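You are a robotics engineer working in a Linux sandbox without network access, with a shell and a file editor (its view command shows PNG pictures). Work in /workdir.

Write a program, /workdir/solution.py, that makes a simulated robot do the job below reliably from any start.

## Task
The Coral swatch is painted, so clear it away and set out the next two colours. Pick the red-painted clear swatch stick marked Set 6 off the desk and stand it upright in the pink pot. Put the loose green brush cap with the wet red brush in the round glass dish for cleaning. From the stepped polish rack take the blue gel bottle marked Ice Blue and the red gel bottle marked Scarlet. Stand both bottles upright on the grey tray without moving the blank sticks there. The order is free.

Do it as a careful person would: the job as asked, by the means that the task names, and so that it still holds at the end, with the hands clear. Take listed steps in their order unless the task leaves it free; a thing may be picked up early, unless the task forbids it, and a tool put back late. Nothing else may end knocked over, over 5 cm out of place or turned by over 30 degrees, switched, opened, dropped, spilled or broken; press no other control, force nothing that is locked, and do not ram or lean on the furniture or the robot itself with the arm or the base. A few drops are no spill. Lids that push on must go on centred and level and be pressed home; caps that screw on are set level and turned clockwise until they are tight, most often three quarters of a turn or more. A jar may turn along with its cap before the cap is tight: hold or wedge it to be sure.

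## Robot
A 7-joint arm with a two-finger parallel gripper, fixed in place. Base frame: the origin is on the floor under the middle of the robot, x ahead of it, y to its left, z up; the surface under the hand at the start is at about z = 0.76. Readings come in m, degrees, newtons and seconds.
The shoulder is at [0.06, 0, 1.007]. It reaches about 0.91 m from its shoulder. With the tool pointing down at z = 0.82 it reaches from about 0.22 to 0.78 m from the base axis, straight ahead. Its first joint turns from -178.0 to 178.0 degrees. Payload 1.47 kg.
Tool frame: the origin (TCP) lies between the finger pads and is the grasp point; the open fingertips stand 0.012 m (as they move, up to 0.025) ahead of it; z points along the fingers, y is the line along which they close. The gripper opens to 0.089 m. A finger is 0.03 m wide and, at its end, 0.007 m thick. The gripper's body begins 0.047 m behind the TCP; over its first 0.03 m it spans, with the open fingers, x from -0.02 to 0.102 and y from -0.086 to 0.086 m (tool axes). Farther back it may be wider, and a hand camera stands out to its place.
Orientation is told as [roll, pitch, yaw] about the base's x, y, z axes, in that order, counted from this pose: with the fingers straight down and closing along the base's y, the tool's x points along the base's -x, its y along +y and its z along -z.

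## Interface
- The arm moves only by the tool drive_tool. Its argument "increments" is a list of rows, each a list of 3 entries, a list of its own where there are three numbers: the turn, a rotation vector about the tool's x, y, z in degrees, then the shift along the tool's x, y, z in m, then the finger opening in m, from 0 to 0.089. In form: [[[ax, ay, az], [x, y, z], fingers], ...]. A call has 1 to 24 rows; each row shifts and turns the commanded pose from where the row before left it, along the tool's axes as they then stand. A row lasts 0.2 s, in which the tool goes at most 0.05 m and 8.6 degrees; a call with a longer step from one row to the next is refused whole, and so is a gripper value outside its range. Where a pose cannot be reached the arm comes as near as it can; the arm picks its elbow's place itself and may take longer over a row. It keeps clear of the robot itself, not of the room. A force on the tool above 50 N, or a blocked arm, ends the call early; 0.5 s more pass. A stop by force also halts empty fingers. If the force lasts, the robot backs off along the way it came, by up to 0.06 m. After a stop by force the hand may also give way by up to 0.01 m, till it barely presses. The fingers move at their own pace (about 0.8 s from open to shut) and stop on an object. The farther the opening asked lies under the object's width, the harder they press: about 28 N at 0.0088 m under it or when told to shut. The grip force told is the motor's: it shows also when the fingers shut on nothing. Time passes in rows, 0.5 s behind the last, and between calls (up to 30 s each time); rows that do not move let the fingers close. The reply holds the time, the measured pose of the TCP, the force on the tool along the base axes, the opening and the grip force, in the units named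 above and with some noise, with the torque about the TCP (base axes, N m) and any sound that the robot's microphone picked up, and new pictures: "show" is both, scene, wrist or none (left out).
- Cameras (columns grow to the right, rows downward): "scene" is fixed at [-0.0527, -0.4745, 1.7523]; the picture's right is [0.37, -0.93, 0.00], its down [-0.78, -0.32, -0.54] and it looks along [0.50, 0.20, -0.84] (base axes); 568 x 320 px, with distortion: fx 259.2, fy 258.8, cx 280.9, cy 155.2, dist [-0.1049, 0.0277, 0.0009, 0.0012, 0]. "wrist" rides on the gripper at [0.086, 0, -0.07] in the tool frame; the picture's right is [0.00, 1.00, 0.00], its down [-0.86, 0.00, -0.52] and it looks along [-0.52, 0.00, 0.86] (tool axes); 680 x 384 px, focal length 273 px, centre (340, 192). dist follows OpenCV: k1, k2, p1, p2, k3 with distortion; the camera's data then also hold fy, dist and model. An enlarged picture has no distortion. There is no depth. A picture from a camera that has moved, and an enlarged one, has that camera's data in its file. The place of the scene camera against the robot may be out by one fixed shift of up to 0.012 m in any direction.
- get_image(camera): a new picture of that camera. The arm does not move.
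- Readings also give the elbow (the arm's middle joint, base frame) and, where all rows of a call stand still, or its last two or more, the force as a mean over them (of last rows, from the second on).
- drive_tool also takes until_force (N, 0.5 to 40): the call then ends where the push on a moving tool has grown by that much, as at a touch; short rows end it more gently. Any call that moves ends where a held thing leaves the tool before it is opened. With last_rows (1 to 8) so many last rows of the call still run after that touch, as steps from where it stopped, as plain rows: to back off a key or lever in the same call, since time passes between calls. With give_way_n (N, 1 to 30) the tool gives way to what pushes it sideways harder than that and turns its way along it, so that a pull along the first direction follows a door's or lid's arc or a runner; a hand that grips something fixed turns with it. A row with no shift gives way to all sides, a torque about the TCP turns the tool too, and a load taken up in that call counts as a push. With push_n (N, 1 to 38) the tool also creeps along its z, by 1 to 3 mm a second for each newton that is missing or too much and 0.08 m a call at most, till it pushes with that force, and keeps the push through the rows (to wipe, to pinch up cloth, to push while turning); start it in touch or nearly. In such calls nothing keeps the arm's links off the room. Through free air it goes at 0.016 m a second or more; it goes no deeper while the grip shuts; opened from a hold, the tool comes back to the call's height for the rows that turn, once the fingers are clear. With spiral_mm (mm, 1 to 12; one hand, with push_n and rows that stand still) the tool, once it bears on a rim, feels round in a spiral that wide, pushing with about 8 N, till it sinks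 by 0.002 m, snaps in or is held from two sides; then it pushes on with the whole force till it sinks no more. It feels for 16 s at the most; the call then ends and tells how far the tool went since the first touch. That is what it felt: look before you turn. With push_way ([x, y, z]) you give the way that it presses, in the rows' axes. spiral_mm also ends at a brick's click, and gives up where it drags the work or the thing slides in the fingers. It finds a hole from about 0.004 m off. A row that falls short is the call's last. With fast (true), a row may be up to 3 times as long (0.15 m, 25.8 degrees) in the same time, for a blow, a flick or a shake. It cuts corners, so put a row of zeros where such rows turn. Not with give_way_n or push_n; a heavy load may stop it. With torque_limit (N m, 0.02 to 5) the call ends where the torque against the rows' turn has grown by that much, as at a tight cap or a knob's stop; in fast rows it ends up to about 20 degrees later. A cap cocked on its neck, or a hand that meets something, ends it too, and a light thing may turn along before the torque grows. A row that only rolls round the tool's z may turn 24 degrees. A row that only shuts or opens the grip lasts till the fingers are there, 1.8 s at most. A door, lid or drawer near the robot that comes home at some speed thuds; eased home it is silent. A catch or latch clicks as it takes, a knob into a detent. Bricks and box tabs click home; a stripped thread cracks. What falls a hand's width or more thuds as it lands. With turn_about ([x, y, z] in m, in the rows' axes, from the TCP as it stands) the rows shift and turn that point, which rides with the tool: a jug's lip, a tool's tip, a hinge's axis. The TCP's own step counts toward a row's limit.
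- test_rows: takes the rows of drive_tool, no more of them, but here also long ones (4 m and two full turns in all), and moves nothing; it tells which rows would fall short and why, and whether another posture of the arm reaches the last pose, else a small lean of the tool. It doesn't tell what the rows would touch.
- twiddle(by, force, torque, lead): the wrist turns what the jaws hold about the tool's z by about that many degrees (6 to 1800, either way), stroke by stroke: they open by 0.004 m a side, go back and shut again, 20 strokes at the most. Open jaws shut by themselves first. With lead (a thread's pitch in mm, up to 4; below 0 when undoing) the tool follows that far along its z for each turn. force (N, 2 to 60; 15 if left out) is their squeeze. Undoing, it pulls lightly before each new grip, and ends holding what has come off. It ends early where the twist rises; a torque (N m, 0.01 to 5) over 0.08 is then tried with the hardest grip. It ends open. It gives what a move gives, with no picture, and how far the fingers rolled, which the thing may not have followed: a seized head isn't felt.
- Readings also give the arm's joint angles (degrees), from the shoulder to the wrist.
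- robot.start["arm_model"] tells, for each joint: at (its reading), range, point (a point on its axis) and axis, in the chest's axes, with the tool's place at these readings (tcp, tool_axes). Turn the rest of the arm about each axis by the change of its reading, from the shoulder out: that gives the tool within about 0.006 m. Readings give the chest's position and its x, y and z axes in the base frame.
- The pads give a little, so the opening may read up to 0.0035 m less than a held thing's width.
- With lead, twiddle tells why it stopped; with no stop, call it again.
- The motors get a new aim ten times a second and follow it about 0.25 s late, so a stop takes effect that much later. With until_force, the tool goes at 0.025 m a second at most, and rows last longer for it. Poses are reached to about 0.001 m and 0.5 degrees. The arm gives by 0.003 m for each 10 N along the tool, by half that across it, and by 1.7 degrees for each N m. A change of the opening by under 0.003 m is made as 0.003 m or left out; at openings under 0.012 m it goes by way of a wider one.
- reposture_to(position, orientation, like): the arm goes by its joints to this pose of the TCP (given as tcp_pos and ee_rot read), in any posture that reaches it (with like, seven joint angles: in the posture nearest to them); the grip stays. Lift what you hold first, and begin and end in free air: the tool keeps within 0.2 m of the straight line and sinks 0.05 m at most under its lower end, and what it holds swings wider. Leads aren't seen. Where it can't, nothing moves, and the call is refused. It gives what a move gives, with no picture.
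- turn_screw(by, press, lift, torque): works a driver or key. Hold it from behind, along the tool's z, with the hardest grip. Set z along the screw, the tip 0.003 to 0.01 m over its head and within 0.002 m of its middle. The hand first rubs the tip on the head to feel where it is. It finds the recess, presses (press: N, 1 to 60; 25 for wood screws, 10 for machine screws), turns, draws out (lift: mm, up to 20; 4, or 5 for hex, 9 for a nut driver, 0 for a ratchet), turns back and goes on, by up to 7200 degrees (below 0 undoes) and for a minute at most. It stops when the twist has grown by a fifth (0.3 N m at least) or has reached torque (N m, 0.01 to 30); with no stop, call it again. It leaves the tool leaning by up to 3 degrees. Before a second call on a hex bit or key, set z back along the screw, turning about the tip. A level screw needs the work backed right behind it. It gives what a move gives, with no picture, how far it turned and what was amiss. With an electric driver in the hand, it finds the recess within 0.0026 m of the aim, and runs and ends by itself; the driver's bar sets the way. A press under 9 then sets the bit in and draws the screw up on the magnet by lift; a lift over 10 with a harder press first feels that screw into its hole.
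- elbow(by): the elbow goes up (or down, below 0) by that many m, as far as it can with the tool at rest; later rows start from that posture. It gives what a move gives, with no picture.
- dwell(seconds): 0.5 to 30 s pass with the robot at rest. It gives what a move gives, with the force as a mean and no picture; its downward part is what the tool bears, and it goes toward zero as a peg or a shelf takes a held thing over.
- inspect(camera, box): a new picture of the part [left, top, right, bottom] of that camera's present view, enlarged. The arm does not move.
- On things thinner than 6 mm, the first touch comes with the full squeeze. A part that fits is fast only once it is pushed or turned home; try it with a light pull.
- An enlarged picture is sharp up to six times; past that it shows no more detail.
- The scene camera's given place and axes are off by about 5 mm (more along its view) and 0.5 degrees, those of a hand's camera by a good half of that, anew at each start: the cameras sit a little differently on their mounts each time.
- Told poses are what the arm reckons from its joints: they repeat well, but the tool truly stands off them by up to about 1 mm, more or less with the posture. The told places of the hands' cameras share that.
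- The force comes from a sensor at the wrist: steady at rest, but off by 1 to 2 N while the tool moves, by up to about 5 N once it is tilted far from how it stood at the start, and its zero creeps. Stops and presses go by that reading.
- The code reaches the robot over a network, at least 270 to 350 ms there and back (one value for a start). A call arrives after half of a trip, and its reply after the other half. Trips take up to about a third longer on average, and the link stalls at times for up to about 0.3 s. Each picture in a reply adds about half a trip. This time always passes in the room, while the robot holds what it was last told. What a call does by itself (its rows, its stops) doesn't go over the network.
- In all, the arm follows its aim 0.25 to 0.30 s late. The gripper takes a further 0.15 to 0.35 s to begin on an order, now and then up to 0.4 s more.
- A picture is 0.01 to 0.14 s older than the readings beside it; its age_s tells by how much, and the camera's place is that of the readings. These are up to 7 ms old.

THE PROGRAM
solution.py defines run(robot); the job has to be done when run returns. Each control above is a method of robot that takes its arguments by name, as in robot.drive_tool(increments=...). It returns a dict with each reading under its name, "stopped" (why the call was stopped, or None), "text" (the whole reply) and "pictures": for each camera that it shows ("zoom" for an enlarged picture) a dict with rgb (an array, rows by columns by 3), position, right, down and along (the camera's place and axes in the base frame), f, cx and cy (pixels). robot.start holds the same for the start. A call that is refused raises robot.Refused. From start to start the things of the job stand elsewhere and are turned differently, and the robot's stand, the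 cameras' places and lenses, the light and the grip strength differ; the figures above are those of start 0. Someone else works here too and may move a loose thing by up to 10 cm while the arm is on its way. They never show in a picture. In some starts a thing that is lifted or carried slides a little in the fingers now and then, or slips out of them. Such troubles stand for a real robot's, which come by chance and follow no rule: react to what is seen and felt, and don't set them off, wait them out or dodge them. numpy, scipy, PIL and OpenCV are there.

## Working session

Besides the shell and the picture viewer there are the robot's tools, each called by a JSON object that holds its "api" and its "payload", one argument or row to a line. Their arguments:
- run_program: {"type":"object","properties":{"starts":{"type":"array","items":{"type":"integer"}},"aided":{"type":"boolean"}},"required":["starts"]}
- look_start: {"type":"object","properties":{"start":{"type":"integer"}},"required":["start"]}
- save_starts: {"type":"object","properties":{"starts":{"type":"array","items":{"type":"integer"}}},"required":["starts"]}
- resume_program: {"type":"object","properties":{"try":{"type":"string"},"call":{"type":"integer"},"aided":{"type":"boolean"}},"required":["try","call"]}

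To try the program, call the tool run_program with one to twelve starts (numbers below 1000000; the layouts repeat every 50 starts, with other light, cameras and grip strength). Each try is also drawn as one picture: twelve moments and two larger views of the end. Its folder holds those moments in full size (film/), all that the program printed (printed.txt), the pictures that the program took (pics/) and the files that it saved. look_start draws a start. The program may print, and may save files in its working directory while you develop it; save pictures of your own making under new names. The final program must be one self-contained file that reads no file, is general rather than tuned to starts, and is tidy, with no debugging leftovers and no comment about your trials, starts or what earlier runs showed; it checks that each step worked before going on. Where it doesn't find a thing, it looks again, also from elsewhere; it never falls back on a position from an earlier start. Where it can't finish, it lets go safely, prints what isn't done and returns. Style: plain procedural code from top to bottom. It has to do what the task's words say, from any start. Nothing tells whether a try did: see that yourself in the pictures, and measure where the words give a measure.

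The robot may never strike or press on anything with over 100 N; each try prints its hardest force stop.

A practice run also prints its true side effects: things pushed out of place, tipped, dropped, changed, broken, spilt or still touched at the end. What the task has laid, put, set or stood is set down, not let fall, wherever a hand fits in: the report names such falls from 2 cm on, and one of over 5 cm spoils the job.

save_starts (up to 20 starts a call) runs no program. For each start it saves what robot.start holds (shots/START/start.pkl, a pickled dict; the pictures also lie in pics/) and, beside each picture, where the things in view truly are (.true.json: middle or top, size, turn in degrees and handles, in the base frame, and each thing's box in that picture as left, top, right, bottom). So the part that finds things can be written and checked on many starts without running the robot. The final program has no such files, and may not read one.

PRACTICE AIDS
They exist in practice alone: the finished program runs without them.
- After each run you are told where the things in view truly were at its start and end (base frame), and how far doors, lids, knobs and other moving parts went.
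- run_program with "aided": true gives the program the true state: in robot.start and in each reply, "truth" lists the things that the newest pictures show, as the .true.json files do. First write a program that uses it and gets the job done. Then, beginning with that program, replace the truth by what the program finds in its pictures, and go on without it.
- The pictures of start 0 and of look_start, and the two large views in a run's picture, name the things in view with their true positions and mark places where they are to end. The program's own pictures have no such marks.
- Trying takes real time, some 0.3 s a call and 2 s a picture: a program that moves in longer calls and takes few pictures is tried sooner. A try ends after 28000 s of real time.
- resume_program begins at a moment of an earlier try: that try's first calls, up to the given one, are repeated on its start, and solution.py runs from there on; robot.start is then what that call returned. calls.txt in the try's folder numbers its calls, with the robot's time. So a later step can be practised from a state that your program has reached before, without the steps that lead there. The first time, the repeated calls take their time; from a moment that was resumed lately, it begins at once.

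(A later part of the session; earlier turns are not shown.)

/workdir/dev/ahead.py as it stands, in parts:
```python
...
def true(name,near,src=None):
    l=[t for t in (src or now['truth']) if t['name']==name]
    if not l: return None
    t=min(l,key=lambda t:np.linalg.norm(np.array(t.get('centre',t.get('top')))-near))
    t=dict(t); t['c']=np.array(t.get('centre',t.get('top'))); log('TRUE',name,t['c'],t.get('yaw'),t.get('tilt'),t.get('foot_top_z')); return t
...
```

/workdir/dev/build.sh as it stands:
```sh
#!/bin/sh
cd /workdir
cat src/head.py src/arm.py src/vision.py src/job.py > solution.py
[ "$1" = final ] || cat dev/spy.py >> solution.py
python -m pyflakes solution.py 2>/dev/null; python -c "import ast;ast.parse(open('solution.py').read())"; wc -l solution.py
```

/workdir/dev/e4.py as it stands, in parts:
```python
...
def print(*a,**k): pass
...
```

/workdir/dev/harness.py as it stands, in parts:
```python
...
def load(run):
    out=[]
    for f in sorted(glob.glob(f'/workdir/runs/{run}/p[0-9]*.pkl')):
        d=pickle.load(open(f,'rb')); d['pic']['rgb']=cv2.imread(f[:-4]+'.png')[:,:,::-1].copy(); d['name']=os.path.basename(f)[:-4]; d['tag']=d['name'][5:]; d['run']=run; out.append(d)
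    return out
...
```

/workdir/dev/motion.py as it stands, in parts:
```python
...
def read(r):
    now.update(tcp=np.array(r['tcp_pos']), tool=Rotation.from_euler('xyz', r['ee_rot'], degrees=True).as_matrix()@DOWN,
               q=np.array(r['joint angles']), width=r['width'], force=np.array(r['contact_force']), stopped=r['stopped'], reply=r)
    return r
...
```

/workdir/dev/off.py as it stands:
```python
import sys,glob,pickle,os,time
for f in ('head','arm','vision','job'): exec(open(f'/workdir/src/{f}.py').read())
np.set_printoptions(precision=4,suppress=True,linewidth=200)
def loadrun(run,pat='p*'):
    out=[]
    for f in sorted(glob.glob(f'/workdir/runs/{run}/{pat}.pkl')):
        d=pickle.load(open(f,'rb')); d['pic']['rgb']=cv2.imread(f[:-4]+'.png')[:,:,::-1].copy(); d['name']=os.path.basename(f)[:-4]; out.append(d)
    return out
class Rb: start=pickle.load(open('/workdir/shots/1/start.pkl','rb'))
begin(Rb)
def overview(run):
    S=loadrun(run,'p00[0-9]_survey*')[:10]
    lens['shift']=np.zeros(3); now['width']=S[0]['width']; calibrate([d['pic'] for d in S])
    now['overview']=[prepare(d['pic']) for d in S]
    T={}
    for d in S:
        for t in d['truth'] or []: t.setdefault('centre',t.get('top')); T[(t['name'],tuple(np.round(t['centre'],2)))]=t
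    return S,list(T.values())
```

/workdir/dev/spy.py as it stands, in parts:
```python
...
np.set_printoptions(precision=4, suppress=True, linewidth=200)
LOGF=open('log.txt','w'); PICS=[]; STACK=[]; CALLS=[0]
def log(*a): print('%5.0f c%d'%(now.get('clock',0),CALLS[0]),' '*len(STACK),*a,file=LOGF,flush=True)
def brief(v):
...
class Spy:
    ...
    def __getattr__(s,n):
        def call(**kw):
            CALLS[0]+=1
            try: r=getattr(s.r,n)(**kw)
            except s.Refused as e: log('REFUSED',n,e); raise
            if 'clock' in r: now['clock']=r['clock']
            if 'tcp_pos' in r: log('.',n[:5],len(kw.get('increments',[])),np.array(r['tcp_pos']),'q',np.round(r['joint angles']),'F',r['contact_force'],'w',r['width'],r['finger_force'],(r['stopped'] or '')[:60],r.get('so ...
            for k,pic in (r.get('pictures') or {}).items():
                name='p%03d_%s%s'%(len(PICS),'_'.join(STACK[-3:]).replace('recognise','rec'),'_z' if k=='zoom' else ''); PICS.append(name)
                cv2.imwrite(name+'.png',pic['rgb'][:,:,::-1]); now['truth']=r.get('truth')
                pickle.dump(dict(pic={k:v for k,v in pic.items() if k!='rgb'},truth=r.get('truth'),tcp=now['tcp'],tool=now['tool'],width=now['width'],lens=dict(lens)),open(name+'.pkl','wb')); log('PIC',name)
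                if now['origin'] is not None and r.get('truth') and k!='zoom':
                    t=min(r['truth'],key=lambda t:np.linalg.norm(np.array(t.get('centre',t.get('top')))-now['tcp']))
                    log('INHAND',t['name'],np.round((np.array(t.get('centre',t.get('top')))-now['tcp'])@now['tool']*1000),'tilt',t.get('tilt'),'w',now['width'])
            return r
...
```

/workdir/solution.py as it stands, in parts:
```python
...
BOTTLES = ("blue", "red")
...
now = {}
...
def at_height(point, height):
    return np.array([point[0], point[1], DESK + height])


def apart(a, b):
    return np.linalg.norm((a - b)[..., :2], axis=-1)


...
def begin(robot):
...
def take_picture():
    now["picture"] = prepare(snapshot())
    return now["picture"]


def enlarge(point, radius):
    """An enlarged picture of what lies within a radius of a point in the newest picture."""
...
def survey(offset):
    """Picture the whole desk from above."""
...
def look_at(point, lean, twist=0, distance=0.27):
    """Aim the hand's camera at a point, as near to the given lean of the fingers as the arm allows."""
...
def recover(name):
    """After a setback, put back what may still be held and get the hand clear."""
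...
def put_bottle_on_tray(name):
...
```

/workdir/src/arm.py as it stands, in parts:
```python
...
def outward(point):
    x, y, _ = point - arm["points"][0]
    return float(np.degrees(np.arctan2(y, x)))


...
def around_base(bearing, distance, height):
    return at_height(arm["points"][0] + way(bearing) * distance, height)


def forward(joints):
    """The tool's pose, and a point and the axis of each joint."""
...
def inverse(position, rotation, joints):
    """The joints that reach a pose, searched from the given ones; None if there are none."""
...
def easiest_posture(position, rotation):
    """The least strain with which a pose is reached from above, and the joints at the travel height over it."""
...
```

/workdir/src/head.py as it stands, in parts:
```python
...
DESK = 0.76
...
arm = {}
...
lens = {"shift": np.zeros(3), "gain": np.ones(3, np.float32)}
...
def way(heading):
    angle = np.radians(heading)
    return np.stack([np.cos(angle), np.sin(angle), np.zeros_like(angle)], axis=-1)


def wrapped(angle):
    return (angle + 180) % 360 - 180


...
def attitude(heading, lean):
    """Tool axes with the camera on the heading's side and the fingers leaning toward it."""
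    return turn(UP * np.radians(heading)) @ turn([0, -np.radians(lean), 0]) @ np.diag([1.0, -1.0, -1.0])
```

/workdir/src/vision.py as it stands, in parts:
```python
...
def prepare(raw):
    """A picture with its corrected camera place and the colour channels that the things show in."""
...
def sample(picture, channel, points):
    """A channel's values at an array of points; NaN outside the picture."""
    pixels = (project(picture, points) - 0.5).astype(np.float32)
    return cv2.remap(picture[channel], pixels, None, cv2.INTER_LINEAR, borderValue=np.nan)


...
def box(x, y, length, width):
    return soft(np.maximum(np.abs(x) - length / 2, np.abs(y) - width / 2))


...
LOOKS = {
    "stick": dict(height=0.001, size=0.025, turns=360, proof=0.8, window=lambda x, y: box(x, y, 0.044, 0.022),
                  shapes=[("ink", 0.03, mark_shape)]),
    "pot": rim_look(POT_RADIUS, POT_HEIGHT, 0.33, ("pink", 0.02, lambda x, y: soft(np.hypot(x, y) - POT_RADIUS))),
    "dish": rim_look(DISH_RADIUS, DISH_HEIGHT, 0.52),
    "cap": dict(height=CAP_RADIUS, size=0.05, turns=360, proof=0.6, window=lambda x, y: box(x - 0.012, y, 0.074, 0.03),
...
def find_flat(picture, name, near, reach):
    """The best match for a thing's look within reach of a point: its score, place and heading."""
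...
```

```bash
cd /workdir && awk '$2=="c55",$2=="c71"' runs/028_start10/log.txt | sed 's/  */ /g; s/ q \[[^]]*\]//' | cut -c1-190; echo; awk '$2=="c110",$2=="c124"' runs/028_start10/log.txt | sed 's/  */ /g; s/ q \[[^]]*\]//' | cut -c1-190;  echo; awk '$2=="c166",$2=="c182"' runs/028_start10/log.txt | sed 's/  */ /g; s/ q \[[^]]*\]//' | cut -c1-190
```

```text
 80 c55 . drive 7 [ 0.3671 -0.3036 0.7945] F [0.2, -0.3, -0.5] w 0.0239 0.0 
 82 c56 . drive 7 [ 0.3671 -0.3035 0.7872] F [-0.1, -0.4, 0.0] w 0.0243 0.1 stopped in row 6: the force on the tool changed by as much a 
 83 c57 . drive 1 [ 0.3672 -0.3035 0.7872] F [-0.5, -0.2, 2.3] w 0.0243 0.2 
 85 c58 . drive 1 [ 0.3668 -0.3044 0.7873] F [-1.9, -0.7, 2.9] w 0.0108 0.5 
 86 c59 . drive 2 [ 0.3668 -0.3044 0.7873] F [-1.9, -0.7, 2.9] w 0.0108 1.4 
 87 c60 . drive 1 [ 0.3675 -0.3036 0.7882] F [0.0, -0.4, -0.5] w 0.0104 0.1 
 88 c61 . drive 1 [ 0.3673 -0.3037 0.7873] F [-0.3, -0.2, 2.3] w 0.0104 0.7 
 89 c62 . drive 1 [ 0.3673 -0.3037 0.7873] F [-0.3, 0.0, 2.5] w 0.0104 0.2 
 90 c63 . drive 2 [ 0.3673 -0.3037 0.7873] F [-0.2, -0.1, 2.3] w 0.0104 0.5 
 92 c64 . drive 1 [ 0.3675 -0.3037 0.7883] F [0.0, -0.4, -0.6] w 0.0104 0.0 
 93 c65 . drive 1 [ 0.3674 -0.3039 0.7872] F [-0.1, 0.0, 2.0] w 0.0104 0.7 
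 94 c66 . drive 1 [ 0.3675 -0.3039 0.7872] F [-0.2, 0.0, 2.1] w 0.0104 0.0 
 95 c67 . drive 2 [ 0.3675 -0.3039 0.7872] F [-0.1, 0.0, 2.2] w 0.0104 0.4 
 96 c68 . drive 1 [ 0.3675 -0.3038 0.7884] F [0.1, -0.3, -0.5] w 0.0104 0.9 
 96 c68 < pinch = [ 0.3671 -0.3035 0.7872] cpu 0.9
 99 c69 . drive 9 [ 0.3664 -0.3039 0.8239] F [0.1, -0.3, -0.4] w 0.0104 0.0 
 99 c70 PIC p018_stick
 99 c70 INHAND swatch stick [-33. 0. 59.] tilt 0 w 0.0104
 99 c70 > foot_in_hand pic
 99 c70 < find_flat pic stick [ 0.3627 -0.257 0.761 ] 0.012 = {score=0.6403 place=[ 0.3647 -0.2684 0.761 ] heading=97.5} cpu 0.1
 99 c70 < foot_in_hand = [ 0.0196 -0.0014 0.0677] cpu 0.1
 99 c70 > stand_in_pot [ 0.0196 -0.0014 0.0677] 38
 99 c70 > carry [0.4145 0.2074 0.9315] R[ 31. -33.] 0.1715 (0.33,0.6) True
 105 c71 . drive 24 [ 0.3659 -0.3036 0.9324] F [0.2, -0.4, -0.3] w 0.0104 0.1 

 205 c110 PIC p025_pinch_confirm_rec
 205 c110 < find_flat pic stick [ 0.3624 -0.2584 0.761 ] 0.12 = {score=0.9217 place=[ 0.3624 -0.2569 0.761 ] heading=94.4} cpu 0.6
 205 c111 PIC p026_pinch_confirm_rec_z
 205 c111 < find_flat pic stick [ 0.3624 -0.2569 0.761 ] 0.008 = {score=0.9619 place=[ 0.3624 -0.2568 0.761 ] heading=94.6} cpu 0.1
 205 c111 < recognise = {score=0.9619 place=[ 0.3624 -0.2568 0.761 ] heading=94.6} TRUE [0.364, -0.278, 0.762] yaw -86.0 tilt 0 cpu 0.8
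 205 c111 < confirm = {score=0.9619 place=[ 0.3624 -0.2568 0.761 ] heading=94.6} cpu 0.8
 208 c112 . drive 7 [ 0.3649 -0.3033 0.7939] F [-0.1, -0.2, -0.1] w 0.0236 0.2 
 210 c113 . drive 7 [ 0.3652 -0.3034 0.7874] F [-0.4, -0.1, 0.6] w 0.0236 0.1 stopped in row 5: the force on the tool changed by as much a 
 211 c114 . drive 1 [ 0.3652 -0.3034 0.7873] F [-0.7, 0.2, 2.4] w 0.0236 0.1 
 213 c115 . drive 1 [ 0.3655 -0.3045 0.787 ] F [0.1, -0.3, 4.9] w 0.0104 17.9 
 215 c116 . drive 2 [ 0.366 -0.304 0.7871] F [0.1, -0.1, 0.6] w 0.0104 0.8 stopped in row 2: the held thing left the tool; the commande 
 216 c117 . drive 1 [ 0.3654 -0.3033 0.7884] F [-0.1, -0.2, -0.3] w 0.0104 0.5 
 217 c118 . drive 1 [ 0.3655 -0.3031 0.7872] F [-0.9, 0.3, 2.6] w 0.0104 0.5 
 218 c119 . drive 1 [ 0.3655 -0.3031 0.7872] F [-0.9, 0.1, 2.8] w 0.0104 0.7 
 219 c120 . drive 2 [ 0.3655 -0.3031 0.7872] F [-1.1, 0.2, 2.8] w 0.0104 1.0 
 220 c121 . drive 1 [ 0.3657 -0.3031 0.7882] F [-0.3, -0.1, -0.2] w 0.0104 0.9 
 220 c121 < pinch = [ 0.3652 -0.3034 0.7874] cpu 1.0
 223 c122 . drive 9 [ 0.3654 -0.303 0.8238] F [0.0, -0.2, -0.4] w 0.0104 1.1 
 223 c123 PIC p027_stick
 223 c123 INHAND swatch stick [-4. -0. 36.] tilt 0 w 0.0104
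 223 c123 > foot_in_hand pic
 223 c123 < find_flat pic stick [ 0.3624 -0.2568 0.761 ] 0.012 = {score=0.9327 place=[ 0.3617 -0.2561 0.761 ] heading=94.4} cpu 0.1
 223 c123 < foot_in_hand = [0.027 0.0004 0.0775] cpu 0.1
 223 c123 > stand_in_pot [0.027 0.0004 0.0775] 38
 223 c123 > carry [0.4126 0.2082 0.9437] R[ 31. -33.] 0.1837 (0.33,0.6) True
 229 c124 . drive 24 [ 0.3651 -0.302 0.9437] F [-0.1, 0.1, 0.3] w 0.0104 0.7 

 316 c166 . drive 12 [ 0.5697 -0.3489 0.789 ] F [0.1, 0.3, 0.2] w 0.0296 0.1 
 318 c167 . drive 1 [ 0.5697 -0.3491 0.7893] F [-0.5, 0.3, 2.2] w 0.0152 19.8 
 320 c168 . drive 2 [ 0.5697 -0.3491 0.7893] F [0.2, 0.0, 2.7] w 0.0152 18.9 
 320 c168 > carry [ 0.2809 -0.4829 0.9013] R[-65. 38.] 0.14 (0.3,0.62) False
 322 c169 . drive 5 [ 0.5699 -0.3483 0.8998] F [-0.1, 0.0, 0.1] w 0.0152 19.5 
 323 c170 . drive 13 [ 0.4573 -0.4231 0.8994] F [0.1, 0.5, 0.3] w 0.0047 0.0 stopped in row 5: the held thing left the tool; the commande 
 323 c170 ! carry stopped in row 5: the held thing left the tool; the commanded pose is now the measured one
 323 c170 > recover cap
 323 c170 > release 0.0167 [0. 0. 0.03]
 325 c171 . drive 1 [ 0.457 -0.4234 0.8994] F [-0.2, 0.2, 0.4] w 0.0167 0.1 
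 326 c172 . drive 2 [ 0.457 -0.4234 0.8994] F [-0.2, 0.3, 0.4] w 0.0167 0.1 
 328 c173 . drive 4 [ 0.4571 -0.4235 0.9294] F [-0.3, 0.0, 0.3] w 0.0167 0.0 
 329 c174 . drive 2 [ 0.4567 -0.4231 0.9793] F [-0.2, -0.2, 0.2] w 0.0167 0.0 
 329 c174 > locate dish
 332 c175 . repos 0 [ 0.2994 -0.5229 0.9803] F [-0.3, 0.1, 0.8] w 0.0167 0.0 
 333 c176 . drive 1 [ 0.2994 -0.5229 0.9803] F [-0.4, 0.0, 0.9] w 0.0167 0.1 
 335 c177 . drive 1 [ 0.2994 -0.5229 0.9802] F [-0.4, 0.0, 0.8] w 0.0887 0.0 
 337 c178 . drive 2 [ 0.2995 -0.5228 0.9802] F [-0.7, 0.0, 0.7] w 0.0887 0.1 
 338 c179 . drive 1 [ 0.2996 -0.5232 0.9568] F [-0.7, -0.1, 0.6] w 0.0887 0.1 
 338 c179 > recognise dish [ 0.3146 -0.5565 0.791 ] 0.15
 338 c180 PIC p039_cap_locate_rec
 338 c180 < find_flat pic dish [ 0.3146 -0.5565 0.791 ] 0.15 = {score=0.8568 place=[ 0.3141 -0.5559 0.791 ] heading=0} cpu 0.1
 338 c181 PIC p040_cap_locate_rec_z
 338 c181 < find_flat pic dish [ 0.3141 -0.5559 0.791 ] 0.008 = {score=0.8579 place=[ 0.3144 -0.5565 0.791 ] heading=0} cpu 0.1
 338 c181 < recognise = {score=0.8579 place=[ 0.3144 -0.5565 0.791 ] heading=0} TRUE [0.315, -0.556, 0.775] yaw 14.0 tilt 0 cpu 0.2
 338 c181 < locate = {score=0.8579 place=[ 0.3144 -0.5565 0.791 ] heading=0} cpu 0.2
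 338 c181 > locate cap
 340 c182 . drive 1 [ 0.2995 -0.5225 0.9794] F [-0.6, 0.1, 0.9] w 0.0887 0.1 
```

```bash
cd /workdir && ls runs/026_start52/*.png | tail -22 | xargs -n1 basename | tr '\n' ' '; awk '$2=="c155",$2=="c168"' runs/026_start52/log.txt | sed 's/  */ /g; s/ q \[[^]]*\]//' | cut -c1-170; cat dev/sheet.py
```

```text
p156_blue_locate_survey.png p157_blue_locate_survey.png p158_blue_locate_survey.png p159_blue_locate_survey.png p160_blue_locate_rec.png p161_blue_locate_rec_z.png p162_blue_locate_rec.png p163_blue_locate_rec_z.png p164_blue_locate_rec.png p165_blue_locate_rec.png p166_choose_spot_locate_rec.png p167_choose_spot_locate_rec_z.png p168_red_locate_rec.png p169_red_locate_rec_z.png p170_red_confirm_rec.png p171_red_confirm_rec_z.png p172_red_confirm_rec.png p173_red_confirm_rec_z.png p174_bottle_is_done_locate_rec.png p175_bottle_is_done_locate_rec_z.png p176_red_bottle_is_done_rec.png p177_red_bottle_is_done_rec_z.png  270 c155 PIC p038_blue_confirm_rec
 270 c155 < find_flat pic blue [0.84 0.18 0.8332] 0.12 = {score=0.753 place=[0.8391 0.1791 0.8332] heading=0} cpu 0.0
 270 c156 PIC p039_blue_confirm_rec_z
 270 c156 < find_flat pic blue [0.8391 0.1791 0.8332] 0.008 = {score=0.7544 place=[0.8391 0.1794 0.8332] heading=0} cpu 0.0
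 270 c156 < fit_disc pic blue [0.8391 0.1794 0.8332] = (0.9371,[0.8397 0.1795 0.8307]) cpu 0.0
 270 c156 < recognise = {score=0.7544 place=[0.8397 0.1795 0.8307] heading=0} TRUE [0.84, 0.179, 0.785] yaw -121.0 tilt 0 cpu 0.1
 270 c156 < confirm = {score=0.7544 place=[0.8397 0.1795 0.8307] heading=0} cpu 0.1
 273 c157 . drive 7 [0.8296 0.1762 0.828 ] F [0.2, -0.4, -0.1] w 0.0324 0.1 
 273 c157 > confirm blue 0.006
 273 c157 > recognise blue [0.8397 0.1795 0.8307] 0.12
 273 c158 PIC p040_blue_confirm_rec
 273 c158 < find_flat pic blue [0.8397 0.1795 0.8307] 0.12 = {score=0.7859 place=[0.8397 0.1797 0.8307] heading=0} cpu 0.0
 273 c159 PIC p041_blue_confirm_rec_z
 273 c159 < find_flat pic blue [0.8397 0.1797 0.8307] 0.008 = {score=0.7525 place=[0.8397 0.1799 0.8307] heading=0} cpu 0.0
 273 c159 < fit_disc pic blue [0.8397 0.1799 0.8307] = (0.9502,[0.8397 0.1798 0.8305]) cpu 0.0
 273 c159 < recognise = {score=0.7525 place=[0.8397 0.1798 0.8305] heading=0} TRUE [0.84, 0.179, 0.785] yaw -121.0 tilt 0 cpu 0.1
 273 c159 < confirm = {score=0.7525 place=[0.8397 0.1798 0.8305] heading=0} cpu 0.1
 276 c160 . drive 1 [0.8294 0.1761 0.827 ] F [0.0, -0.2, -0.3] w 0.0152 27.1 
 277 c161 . drive 2 [0.8294 0.1761 0.827 ] F [0.0, -0.2, -0.5] w 0.0152 26.8 
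 280 c162 . drive 8 [0.83 0.176 0.8975] F [0.4, -0.3, -0.5] w 0.0 19.1 stopped in row 8: the held thing left the tool; the commande 
 280 c162 > recover blue
 280 c162 > release 0.012 [0. 0. 0.03]
 281 c163 . drive 1 [0.8301 0.1764 0.8978] F [0.0, -0.1, -0.7] w 0.012 0.1 
 282 c164 . drive 2 [0.8301 0.1764 0.8977] F [0.0, -0.1, -0.5] w 0.012 0.1 
 284 c165 . drive 4 [0.83 0.1768 0.9275] F [0.1, -0.4, 0.0] w 0.012 0.0 
 285 c166 . drive 2 [0.8303 0.1759 0.9798] F [-0.1, -0.3, -0.6] w 0.012 0.0 
 285 c166 > choose_spot True
 285 c166 > locate tray
 288 c167 . repos 0 [ 0.556 -0.5691 0.9799] F [-0.2, -0.4, -0.2] w 0.012 0.0 
 289 c168 . drive 1 [ 0.5563 -0.5687 0.9799] F [0.1, -0.2, -0.1] w 0.012 0.0 
import sys,pickle,cv2,numpy as np,os
def load(f):
    if f.endswith('.pkl'):
        d=pickle.load(open(f,'rb')); return d[0]['rgb'][:,:,::-1].copy()
    return cv2.imread(f)
out=sys.argv[1]; n=int(sys.argv[2]); sc=float(sys.argv[3])
ims=[]
for f in sys.argv[4:]:
    im=load(f); im=cv2.resize(im,(int(680*sc),int(384*sc)),interpolation=cv2.INTER_CUBIC if sc>1 else cv2.INTER_AREA)
    cv2.putText(im,os.path.basename(f)[:-4],(5,16),0,0.5,(0,255,255),1); ims.append(im)
while len(ims)%n: ims.append(ims[0]*0)
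cv2.imwrite(out,np.vstack([np.hstack(ims[i:i+n]) for i in range(0,len(ims),n)]))
```

```bash
cd /workdir && ls runs/026_start52/*.png | xargs -n1 basename | sed -n '36,52p' | tr '\n' ' '; R=runs/026_start52; python dev/sheet.py pics/a.png 2 1.2 $R/p036*.png $R/p038*.png $R/p168*.png $R/p170*.png
```

```text
p034_choose_spot_locate_rec.png p035_choose_spot_locate_rec_z.png p036_blue_locate_rec.png p037_blue_locate_rec_z.png p038_blue_confirm_rec.png p039_blue_confirm_rec_z.png p040_blue_confirm_rec.png p041_blue_confirm_rec_z.png p042_choose_spot_locate_rec.png p043_choose_spot_locate_rec_z.png p044_blue_locate_rec.png p045_blue_locate_rec_z.png p046_blue_locate_rec.png p047_blue_locate_rec_z.png p048_blue_locate_rec.png p049_blue_locate_rec_z.png p050_blue_locate_rec.png 
```

View /workdir/pics/a.png

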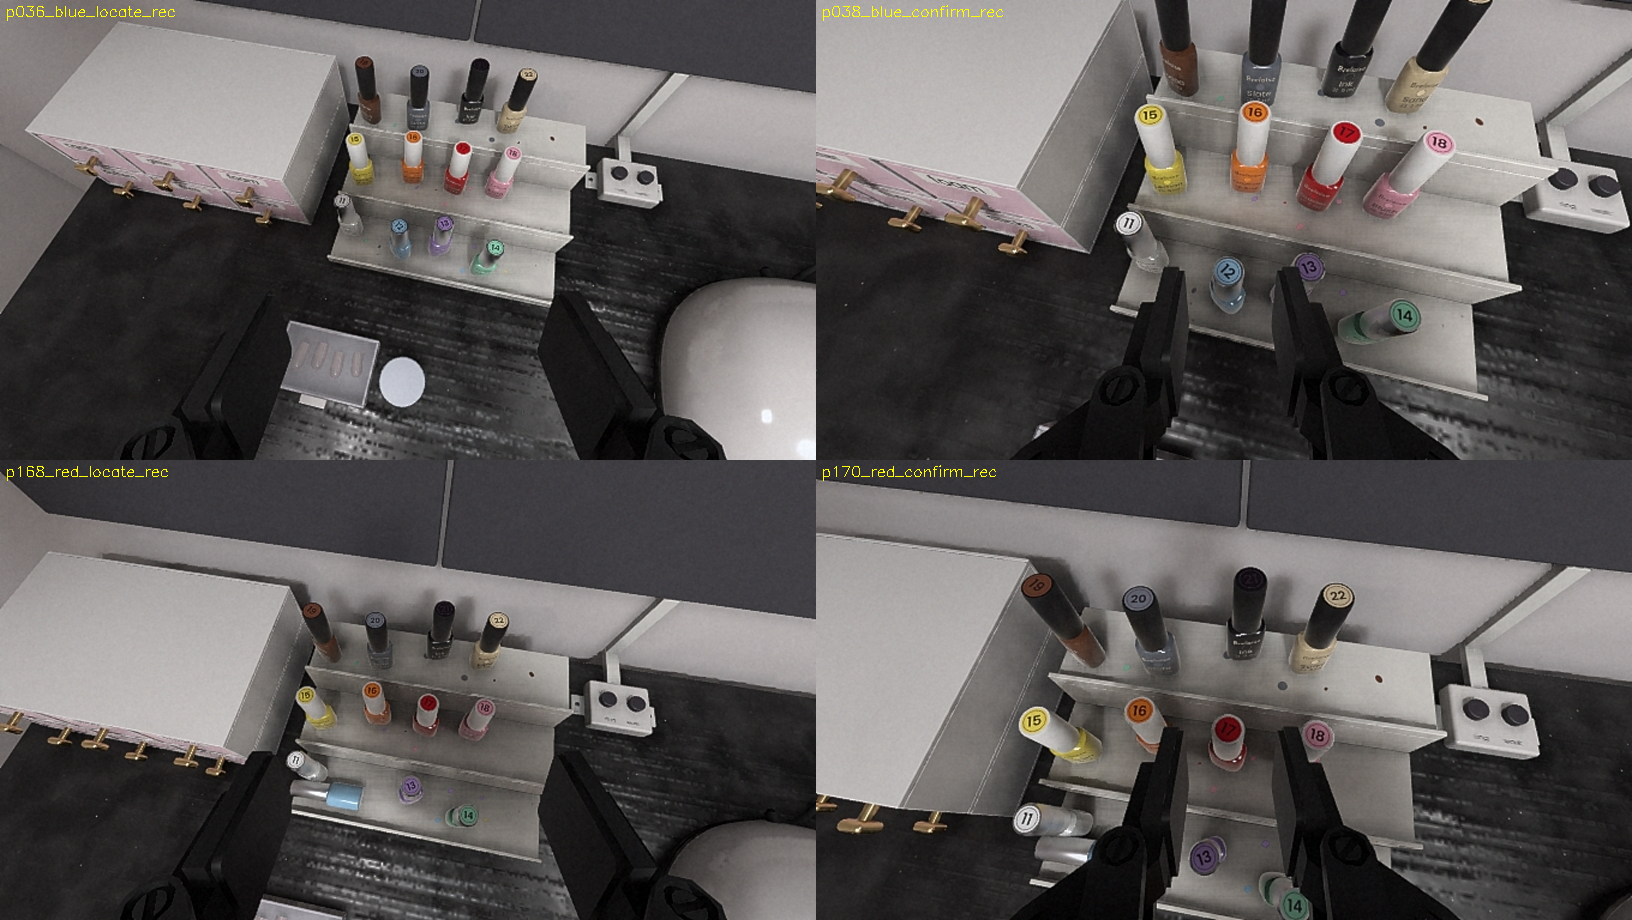

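```bash
cd /workdir && python - <<'EOF'
exec(open('/workdir/dev/off.py').read())
print(arm['limits'].tolist())
for r in (0.42,0.45,0.5,0.56,0.62,0.68):
    print(r,[ (lean, np.round(easiest_posture(around_base(-20,r,0.145),attitude(-20,lean))[0],0)) for lean in (55,70)], end=' ')
    j=inverse(around_base(-20,r,0.145),attitude(-20,55),[-20,15,0,120,0,50,0]); print(None if j is None else j.round())
for spot in ((.527,-.636),(.527,-.555)):
  for lean in (55,65,70,75,80):
    p=np.array([*spot,DESK+0.06]); R=attitude(outward(p),lean); p=p-R[:,2]*0.015
    j=inverse(p,R,[-52,15,0,120,0,50,0]); print(spot,lean,easiest_posture(p,R)[0].__round__(0) if np.isfinite(easiest_posture(p,R)[0]) else 'inf',j.round(),forward(j)[2][[3,5],2].round(3))
import json
for t in json.load(open(glob.glob('shots/1/pics/*wrist*.true.json')[0] if glob.glob('shots/1/pics/*wrist*.true.json') else glob.glob('shots/1/*.true.json')[0]))[:2]: print(t)
d=loadrun('026_start52','p168*')[0]
for t in d['truth']: 
    if 'bottle' in t['name'] or 'cap' in t['name'] or 'rack' in t['name']: print({k:v for k,v in t.items() if k!='box'})
EOF
```

```text
[[-175.0, 175.0], [-116.0, 118.0], [-175.0, 175.0], [-3.0, 181.0], [-175.0, 175.0], [-95.0, 178.0], [-175.0, 175.0]]
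0.42 [(55, np.float64(inf)), (70, np.float64(inf))] [-20.  -5.  -0. 173.  -0. -43.  -0.]
0.45 [(55, np.float64(inf)), (70, np.float64(inf))] [-20.  -0.  -0. 167.  -0. -42.   0.]
0.5 [(55, np.float64(inf)), (70, np.float64(inf))] [-20.   7.  -0. 158.  -0. -39.   0.]
0.56 [(55, np.float64(inf)), (70, np.float64(inf))] [-20.  14.   0. 146.  -0. -35.   0.]
0.62 [(55, np.float64(inf)), (70, np.float64(inf))] [-20.  22.   0. 133.   0. -29.  -0.]
0.68 [(55, np.float64(39.0)), (70, np.float64(inf))] [-20.  29.   0. 119.   0. -24.  -0.]
(0.527, -0.636) 55 33.0 [-54.  53.   0.  90.   0. -19.  -0.] [1.139 0.908]
(0.527, -0.636) 65 inf [-54.  58.   0.  91.  -0. -34.  -0.] [1.116 0.862]
(0.527, -0.636) 70 inf [-54.  62.  -0.  89.  -0. -41.   0.] [1.1   0.838]
(0.527, -0.636) 75 inf [-54.  65.  -0.  87.  -0. -47.   0.] [1.081 0.814]
(0.527, -0.636) 80 inf [-53.  70.  -0.  83.   0. -53.   0.] [1.06  0.791]
(0.527, -0.555) 55 38.0 [-50.  45.   0. 108.  -0. -28.   0.] [1.178 0.908]
(0.527, -0.555) 65 inf [-50.  50.   0. 108.   0. -44.  -0.] [1.153 0.862]
(0.527, -0.555) 70 inf [-50.  54.   1. 107.   0. -51.  -1.] [1.137 0.838]
(0.527, -0.555) 75 inf [-51.  58.   1. 105.  -0. -58.  -1.] [1.118 0.814]
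(0.527, -0.555) 80 inf [-51.  62.   1. 102.  -0. -64.  -1.] [1.097 0.791]Traceback (most recent call last):
  File "<stdin>", line 11, in <module>
KeyError: slice(None, 2, None)
```

```bash
cd /workdir && python - <<'EOF'
s=open('dev/spy.py').read()
s=s.replace('''            CALLS[0]+=1
            try: r=getattr(s.r,n)(**kw)
''','''            CALLS[0]+=1
            if DROPS and n=='drive_tool' and now['origin'] is not None and STACK and STACK[0]==DROPS[0][0] and now['opening']<0.012:
                rows=kw['increments']
                for i,row in enumerate(rows):
                    GONE[0]+=np.linalg.norm(row[1])
                    if GONE[0]>DROPS[0][1]:
                        log('INJECT',DROPS.pop(0)); GONE[0]=0
                        rows=rows[:i+1]+[[a,b,now['width']+0.006] for a,b,_ in (rows[i+1:]+[[[0,0,0],[0,0,0],0]]*3)[:3]]
                        s.r.drive_tool(increments=rows); r=s.r.drive_tool(increments=[[[0,0,0],[0,0,0],now['opening']]])
                        return dict(r,stopped='the held thing left the tool')
            try: r=getattr(s.r,n)(**kw)
''')
s=s.replace("CALLS=[0]\n","CALLS=[0]; DROPS=[]; GONE=[0]\n",1)
open('dev/spy.py','w').write(s)
EOF
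cat > dev/x5.py <<'EOF'

def _run(robot):
    begin(robot); now["surveys"]=0
    survey(0)
    rng=np.random.default_rng(int(robot.start['pictures']['wrist']['rgb'].sum()))
    for name in BOTTLES:
        DROPS.append((name,rng.uniform(0.2,0.9)))
        STACK.append(name)
        try: put_bottle_on_tray(name)
        except Setback:
            p=at_height(now['tcp'],0.008); log('DROPPED AT',now['tcp']); recover(name)
            look_at(p,31); take_picture()
            l=[t for t in now['truth'] if t['name']=='gel polish bottle' and t.get('tilt',0)>20]
            log('LYING',[(t['centre'],t['yaw'],t['tilt']) for t in l]); print(now['tcp'],p,[(t['centre'],t['yaw'],t['tilt']) for t in l])
            if l:
                p=np.array(min(l,key=lambda t:apart(np.array(t['centre']),p))['centre'])
                for lean,twist,d in ((31,0,0.27),(10,30,0.2),(0,-60,0.16)):
                    look_at(p,lean,twist,d); take_picture(); enlarge(p,0.05)
        STACK.pop()
EOF
dev/build.sh; cat dev/x5.py >> solution.py
```

```text
1092 solution.py
```

{"api": "run_program", "payload": {
  "starts": [105,111],
  "aided": true
}}

```text
start 105: the program ran to its end; ended at 205 s after 139 calls; force stops 0; side effects: shade blue tipped; shade red tipped; shade red was dropped, not set down; shade blue was dropped, not set down; gel polish bottle was let fall 9 cm into its place; gel polish bottle was let fall 8 cm into its place; picture: runs/029_start105/film.png
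truly, at the start (base frame, m): brush pot middle [0.42, -0.076, 0.798], turned -173.0 degrees; gel polish bottle middle [0.84, 0.179, 0.785], turned -121.0 degrees; swatch tray top [0.58, -0.595, 0.763], turned -90.0 degrees; gel polish bottle middle [0.908, 0.138, 0.817], turned -106.0 degrees; brush cap middle [0.566, -0.336, 0.768], turned 16.0 degrees; glass dish middle [0.252, -0.579, 0.775], turned 142.0 degrees; marker cap middle [0.517, -0.112, 0.766], turned 17.0 degrees; marker pen middle [0.501, -0.061, 0.766], turned 17.0 degrees; gel polish box lid middle [0.614, -0.058, 0.779], turned to -0.0 degrees (shut 0.0, open 150.0); gel polish box middle [0.616, -0.057, 0.769], turned -72.0 degrees; ten second key middle [0.751, -0.162, 0.851], slid to -0.0 (shut 0.0, open 0.002); low heat key middle [0.757, -0.222, 0.851], slid to -0.0 (shut 0.0, open 0.002); thirty second key middle [0.766, -0.18, 0.855], slid to -0.0 (shut 0.0, open 0.002); sixty second key middle [0.768, -0.201, 0.855], slid to -0.0 (shut 0.0, open 0.002); brush cap middle [0.646, -0.421, 0.794], turned -89.0 degrees; gel polish bottle middle [0.532, -0.471, 0.78], turned 136.0 degrees
truly, at the end (base frame, m): brush pot middle [0.42, -0.076, 0.798], turned -173.0 degrees; gel polish bottle middle [0.597, 0.17, 0.769], turned 178.0 degrees; swatch tray top [0.58, -0.595, 0.763], turned -90.0 degrees; gel polish bottle middle [0.653, 0.054, 0.768], turned -161.0 degrees; glass dish middle [0.252, -0.579, 0.775], turned 142.0 degrees; brush cap middle [0.658, 0.04, 0.768], turned -161.0 degrees; mixing cup middle [0.679, -0.039, 0.768], turned -90.0 degrees; jar lid middle [0.72, 0.15, 0.781], turned -90.0 degrees; gel polish box lid middle [0.614, -0.058, 0.779], turned to -0.0 degrees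 (shut 0.0, open 150.0); glitter jar middle [0.72, 0.15, 0.771], turned -90.0 degrees; gel polish box middle [0.616, -0.057, 0.769], turned -72.0 degrees; brush cap middle [0.598, 0.184, 0.769], turned 178.0 degrees; false nail tip middle [0.72, 0.212, 0.764], turned 4.0 degrees; nail tip case lid middle [0.719, 0.22, 0.779], turned to -0.0 degrees (shut 0.0, open 115.0); nail tip case middle [0.72, 0.22, 0.769], turned -90.0 degrees; brush cap middle [0.838, 0.095, 0.799], turned -86.0 degrees
truly, parts that move: gel polish box lid turns from 0 (shut) to 150 (open) degrees: -0 at the start, -0 to -0 on the way, -0 at the end; ten second key slides from 0 (shut) to 2 (open) mm: -0 at the start, -0 to -0 on the way, -0 at the end; low heat key slides from 0 (shut) to 2 (open) mm: -0 at the start, -0 to -0 on the way, -0 at the end; thirty second key slides from 0 (shut) to 2 (open) mm: -0 at the start, -0 to -0 on the way, -0 at the end; sixty second key slides from 0 (shut) to 2 (open) mm: -0 at the start, -0 to -0 on the way, -0 at the end; nail tip case lid turns from 0 (shut) to 115 (open) degrees: -0 at the start, -0 to -0 on the way, -0 at the end; cleanser pump slides from 0 (shut) to 12 (open) mm: -0 at the start, -0 to -0 on the way, -0 at the end
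[0.57   0.1178 0.9332] [0.6066 0.1253 0.768 ] [([0.597, 0.17, 0.769], 178.0, 90)]
[0.5761 0.0827 0.934 ] [0.6135 0.0894 0.768 ] [([0.597, 0.17, 0.769], 178.0, 90), ([0.653, 0.054, 0.768], -161.0, 90)]
t 203.7 pics 40 cpu 8

start 111: the program ran to its end; ended at 212 s after 140 calls; force stops 0; side effects: shade blue tipped; shade red tipped; shade blue was dropped, not set down; shade red was dropped, not set down; gel polish bottle was let fall 8 cm into its place; gel polish bottle was let fall 9 cm into its place; picture: runs/029_start111/film.png
truly, at the start (base frame, m): swatch stick middle [0.365, -0.074, 0.762], turned -108.0 degrees; brush pot middle [0.376, 0.278, 0.798], turned -87.0 degrees; gel polish bottle middle [0.84, 0.179, 0.785], turned -121.0 degrees; swatch tray top [0.58, -0.595, 0.763], turned -90.0 degrees; gel polish bottle middle [0.908, 0.138, 0.817], turned -106.0 degrees; brush cap middle [0.566, -0.336, 0.768], turned 16.0 degrees; glass dish middle [0.398, -0.619, 0.775], turned -54.0 degrees; emery board middle [0.5, 0.18, 0.762], turned -82.0 degrees; marker pen middle [0.501, -0.061, 0.766], turned 17.0 degrees; gel brush middle [0.543, 0.34, 0.764], turned -9.0 degrees; gel polish box lid middle [0.614, -0.058, 0.779], turned to -0.0 degrees (shut 0.0, open 150.0)
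truly, at the end (base frame, m): brush pot middle [0.376, 0.278, 0.798], turned -87.0 degrees; gel polish bottle middle [0.661, 0.114, 0.769], turned -93.0 degrees; swatch tray top [0.58, -0.595, 0.763], turned -90.0 degrees; gel polish bottle middle [0.486, -0.415, 0.768], turned -148.0 degrees; brush cap middle [0.566, -0.336, 0.768], turned 16.0 degrees; glass dish middle [0.398, -0.619, 0.775], turned -54.0 degrees; brush cap middle [0.493, -0.427, 0.768], turned -148.0 degrees; brush cap middle [0.646, -0.421, 0.794], turned -89.0 degrees; base coat bottle middle [0.646, -0.421, 0.78], turned -89.0 degrees; brush cap middle [0.673, -0.42, 0.794], turned 3.0 degrees; top coat bottle middle [0.673, -0.42, 0.78], turned 3.0 degrees; business card middle [0.667, -0.346, 0.76], turned -120.0 degrees; swatch tray middle [0.58, -0.595, 0.764], turned -90.0 degrees; gel polish bottle middle [0.64, -0.232, 0.78], turned -51.0 degrees; business card middle [0.72, -0.378, 0.76], turned -138.0 degrees; oil brush cap middle [0.754, -0.353, 0.803], turned -70.0 degrees
truly, parts that move: gel polish box lid turns from 0 (shut) to 150 (open) degrees: -0 at the start, -0 to -0 on the way, -0 at the end; nail tip case lid turns from 0 (shut) to 115 (open) degrees: -0 at the start, -0 to -0 on the way, -0 at the end; ten second key slides from 0 (shut) to 2 (open) mm: -0 at the start, -0 to -0 on the way, -0 at the end; thirty second key slides from 0 (shut) to 2 (open) mm: -0 at the start, -0 to -0 on the way, -0 at the end; sixty second key slides from 0 (shut) to 2 (open) mm: -0 at the start, -0 to -0 on the way, -0 at the end; low heat key slides from 0 (shut) to 2 (open) mm: -0 at the start, -0 to -0 on the way, -0 at the end; cleanser pump slides from 0 (shut) to 12 (open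) mm: -0 at the start, -0 to -0 on the way, -0 at the end; small foam drawer slides from 0 (shut) to 115 (open) mm: 0 at the start, 0 to 0 on the way, 0 at the end
[0.5701 0.1168 0.9345] [0.6058 0.1257 0.768 ] [([0.661, 0.114, 0.769], -93.0, 90)]
[ 0.4125 -0.3794  0.9336] [ 0.4378 -0.4062  0.768 ] [([0.486, -0.415, 0.768], -148.0, 90)]
t 210.7 pics 40 cpu 9
```

```bash
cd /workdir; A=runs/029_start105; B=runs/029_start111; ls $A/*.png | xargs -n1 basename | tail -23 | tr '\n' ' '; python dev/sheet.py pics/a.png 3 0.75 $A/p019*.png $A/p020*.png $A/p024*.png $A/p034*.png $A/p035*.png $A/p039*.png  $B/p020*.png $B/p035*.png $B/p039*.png
```

```text
p017_blue_confirm_rec_z.png p018_blue.png p019_blue.png p020_blue_z.png p021_blue.png p022_blue_z.png p023_blue.png p024_blue_z.png p025_choose_spot_locate_rec.png p026_choose_spot_locate_rec_z.png p027_red_locate_rec.png p028_red_locate_rec_z.png p029_red_confirm_rec.png p030_red_confirm_rec_z.png p031_red_confirm_rec.png p032_red_confirm_rec_z.png p033_red.png p034_red.png p035_red_z.png p036_red.png p037_red_z.png p038_red.png p039_red_z.png 
```

View /workdir/pics/a.png

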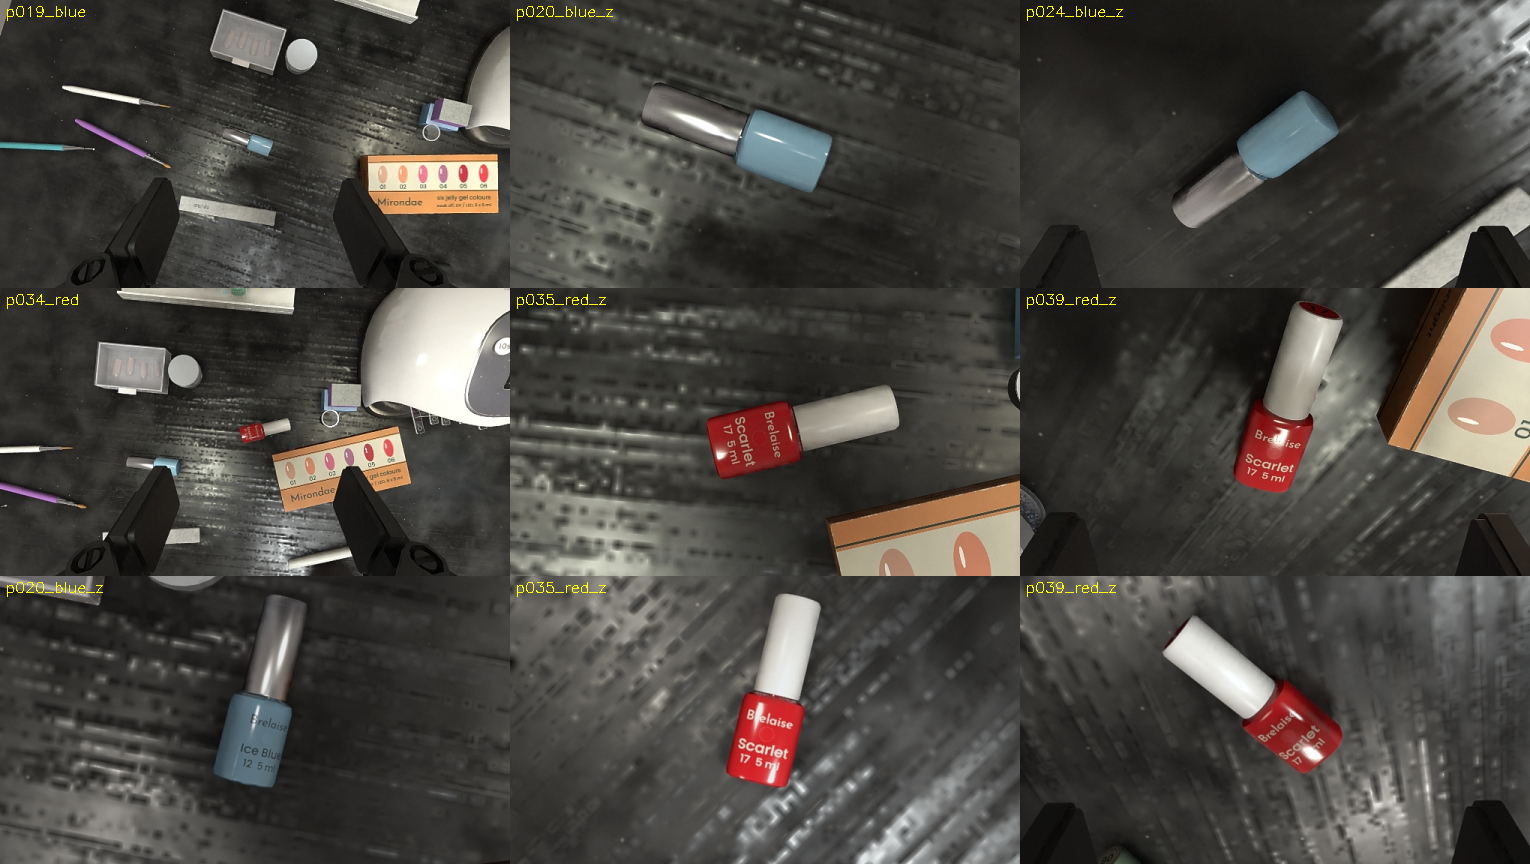

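```bash
cd /workdir && cat > dev/ev6.py <<'EOF'
exec(open('/workdir/dev/off.py').read())
for c in BOTTLES:
    LOOKS['fallen '+c]=dict(height=0.015,size=0.025,turns=180,proof=0.7,window=lambda x,y: box(x,y,0.044,0.036),shapes=[(c,0.15,lambda x,y: box(x,y,0.029,0.022))])
def cap_side(picture,body):
    out=[]
    for heading in body['heading']+np.array([0,180,90,270]):
        best=0
        for dh in np.arange(-8,9,2):
            x,y=np.meshgrid(np.linspace(0.019,0.045,27),np.linspace(-0.011,0.011,45))
            v=np.nan_to_num(sample(picture,'light',body['place']+x[...,None]*way(heading+dh)+y[...,None]*way(heading+dh+90)))
            g=np.abs(np.median(v[2:]-v[:-2],axis=1))
            s=min(g[3:11].max(),g[-11:-3].max())
            if s>best: best,bd=s,dh
        out.append('%.2f(%d)'%(best,bd if best else 0))
    return out
for run,pat in (('029_start105','p0[123]*'),('029_start111','p0[123]*'),('026_start52','p04[4-9]*'),('026_start52','p16[89]*')):
    for d in loadrun(run,pat):
        lens.update(d['lens']); pic=prepare(d['pic'])
        tr=d['truth'] or []
        for t in tr:
            if t['name']=='gel polish bottle' and t.get('tilt',0)>20 and 'confirm' not in d['name']:
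                caps=[u for u in tr if u['name']=='brush cap' and np.linalg.norm(np.array(u['centre'])-t['centre'])<0.02]
                if not caps: continue
                c=np.array(t['centre']); u=np.array(caps[0]['centre'])-c; h=np.degrees(np.arctan2(u[1],u[0])); c=c-way(h)*0.005
                for name in BOTTLES:
                    f=find_flat(pic,'fallen '+name,c,0.01)
                    if f['score']>0.4:
                        if abs(wrapped(f['heading']-h))>90: f['heading']+=180
                        print(run[-3:],d['name'][:22],name,'%.2f'%f['score'],np.round((f['place']-c)[:2]*1000),'dh %.0f'%wrapped(f['heading']-h),cap_side(pic,f))
EOF
python dev/ev6.py
```

```text
105 p018_blue blue 0.77 [ 0. -1.] dh 2 ['0.38(0)', '0.25(6)', '0.05(6)', '0.05(-8)']
105 p019_blue blue 0.77 [ 0. -1.] dh 0 ['0.46(0)', '0.16(4)', '0.03(-8)', '0.04(-6)']
105 p020_blue_z blue 0.81 [ 0. -1.] dh 2 ['0.52(-2)', '0.09(4)', '0.03(-8)', '0.03(-8)']
105 p021_blue blue 0.77 [-0. -2.] dh 1 ['0.38(0)', '0.08(2)', '0.03(-8)', '0.02(4)']
105 p022_blue_z blue 0.79 [-0. -3.] dh 2 ['0.46(0)', '0.09(6)', '0.02(8)', '0.02(8)']
105 p023_blue blue 0.73 [-0.  0.] dh 2 ['0.60(0)', '0.03(4)', '0.01(-2)', '0.02(2)']
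105 p024_blue_z blue 0.74 [-0. -0.] dh 2 ['0.55(0)', '0.07(-8)', '0.02(-4)', '0.02(8)']
105 p033_red blue 0.76 [ 0. -1.] dh 3 ['0.38(-2)', '0.31(6)', '0.02(6)', '0.06(-8)']
105 p033_red red 0.78 [-0. -1.] dh -1 ['0.69(0)', '0.06(-2)', '0.02(2)', '0.03(0)']
105 p034_red blue 0.55 [ 0. -2.] dh 6 ['0.40(-6)', '0.20(-4)', '0.02(-8)', '0.03(6)']
105 p034_red red 0.77 [-1. -1.] dh -1 ['0.70(0)', '0.09(-4)', '0.02(8)', '0.03(-2)']
105 p035_red_z red 0.83 [-1. -1.] dh -1 ['0.78(0)', '0.09(-4)', '0.03(8)', '0.03(0)']
105 p036_red blue 0.75 [-1.  1.] dh 3 ['0.45(-2)', '0.07(-2)', '0.01(2)', '0.03(-6)']
105 p036_red red 0.75 [-0. -0.] dh -2 ['0.47(0)', '0.05(8)', '0.02(-6)', '0.03(6)']
105 p037_red_z red 0.79 [-0. -0.] dh -2 ['0.92(0)', '0.05(-4)', '0.03(8)', '0.04(8)']
105 p038_red blue 0.61 [-2. -2.] dh 4 ['0.27(0)', '0.03(8)', '0.01(6)', '0.01(-4)']
105 p038_red red 0.67 [-2.  4.] dh -2 ['0.20(0)', '0.03(-4)', '0.02(0)', '0.02(-8)']
105 p039_red_z red 0.71 [-2.  4.] dh -0 ['0.19(-2)', '0.03(-8)', '0.03(8)', '0.02(8)']
111 p018_blue blue 0.77 [-1.  0.] dh -1 ['0.37(2)', '0.03(8)', '0.08(6)', '0.05(2)']
111 p019_blue blue 0.75 [-2. -0.] dh 1 ['0.38(0)', '0.04(6)', '0.13(0)', '0.07(2)']
111 p020_blue_z blue 0.78 [-2. -0.] dh 1 ['0.52(-2)', '0.03(6)', '0.16(0)', '0.07(2)']
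111 p021_blue blue 0.76 [-3. -1.] dh 3 ['0.34(-2)', '0.08(-6)', '0.11(6)', '0.06(8)']
111 p022_blue_z blue 0.78 [-3. -1.] dh 3 ['0.40(-2)', '0.08(-2)', '0.11(6)', '0.05(6)']
111 p023_blue blue 0.73 [-3. -1.] dh 2 ['0.55(0)', '0.02(0)', '0.07(4)', '0.09(-6)']
111 p024_blue_z blue 0.73 [-3. -0.] dh 4 ['0.54(-4)', '0.03(0)', '0.08(6)', '0.12(-8)']
111 p033_red red 0.72 [-1.  0.] dh 3 ['0.38(-2)', '0.04(6)', '0.03(2)', '0.03(8)']
111 p034_red red 0.74 [-1.  0.] dh 2 ['0.37(2)', '0.06(8)', '0.03(-6)', '0.03(0)']
111 p035_red_z red 0.80 [-1.  0.] dh 2 ['0.55(0)', '0.05(8)', '0.04(-4)', '0.02(0)']
111 p036_red red 0.65 [-3.  1.] dh 2 ['0.28(0)', '0.08(-2)', '0.02(2)', '0.03(-8)']
111 p037_red_z red 0.70 [-4.  1.] dh 2 ['0.36(0)', '0.08(-2)', '0.03(-4)', '0.03(-8)']
111 p038_red red 0.63 [-3.  1.] dh 2 ['0.67(2)', '0.07(-8)', '0.02(-6)', '0.02(6)']
111 p039_red_z red 0.66 [-3.  1.] dh 3 ['0.99(0)', '0.05(0)', '0.03(-8)', '0.02(-6)']
```

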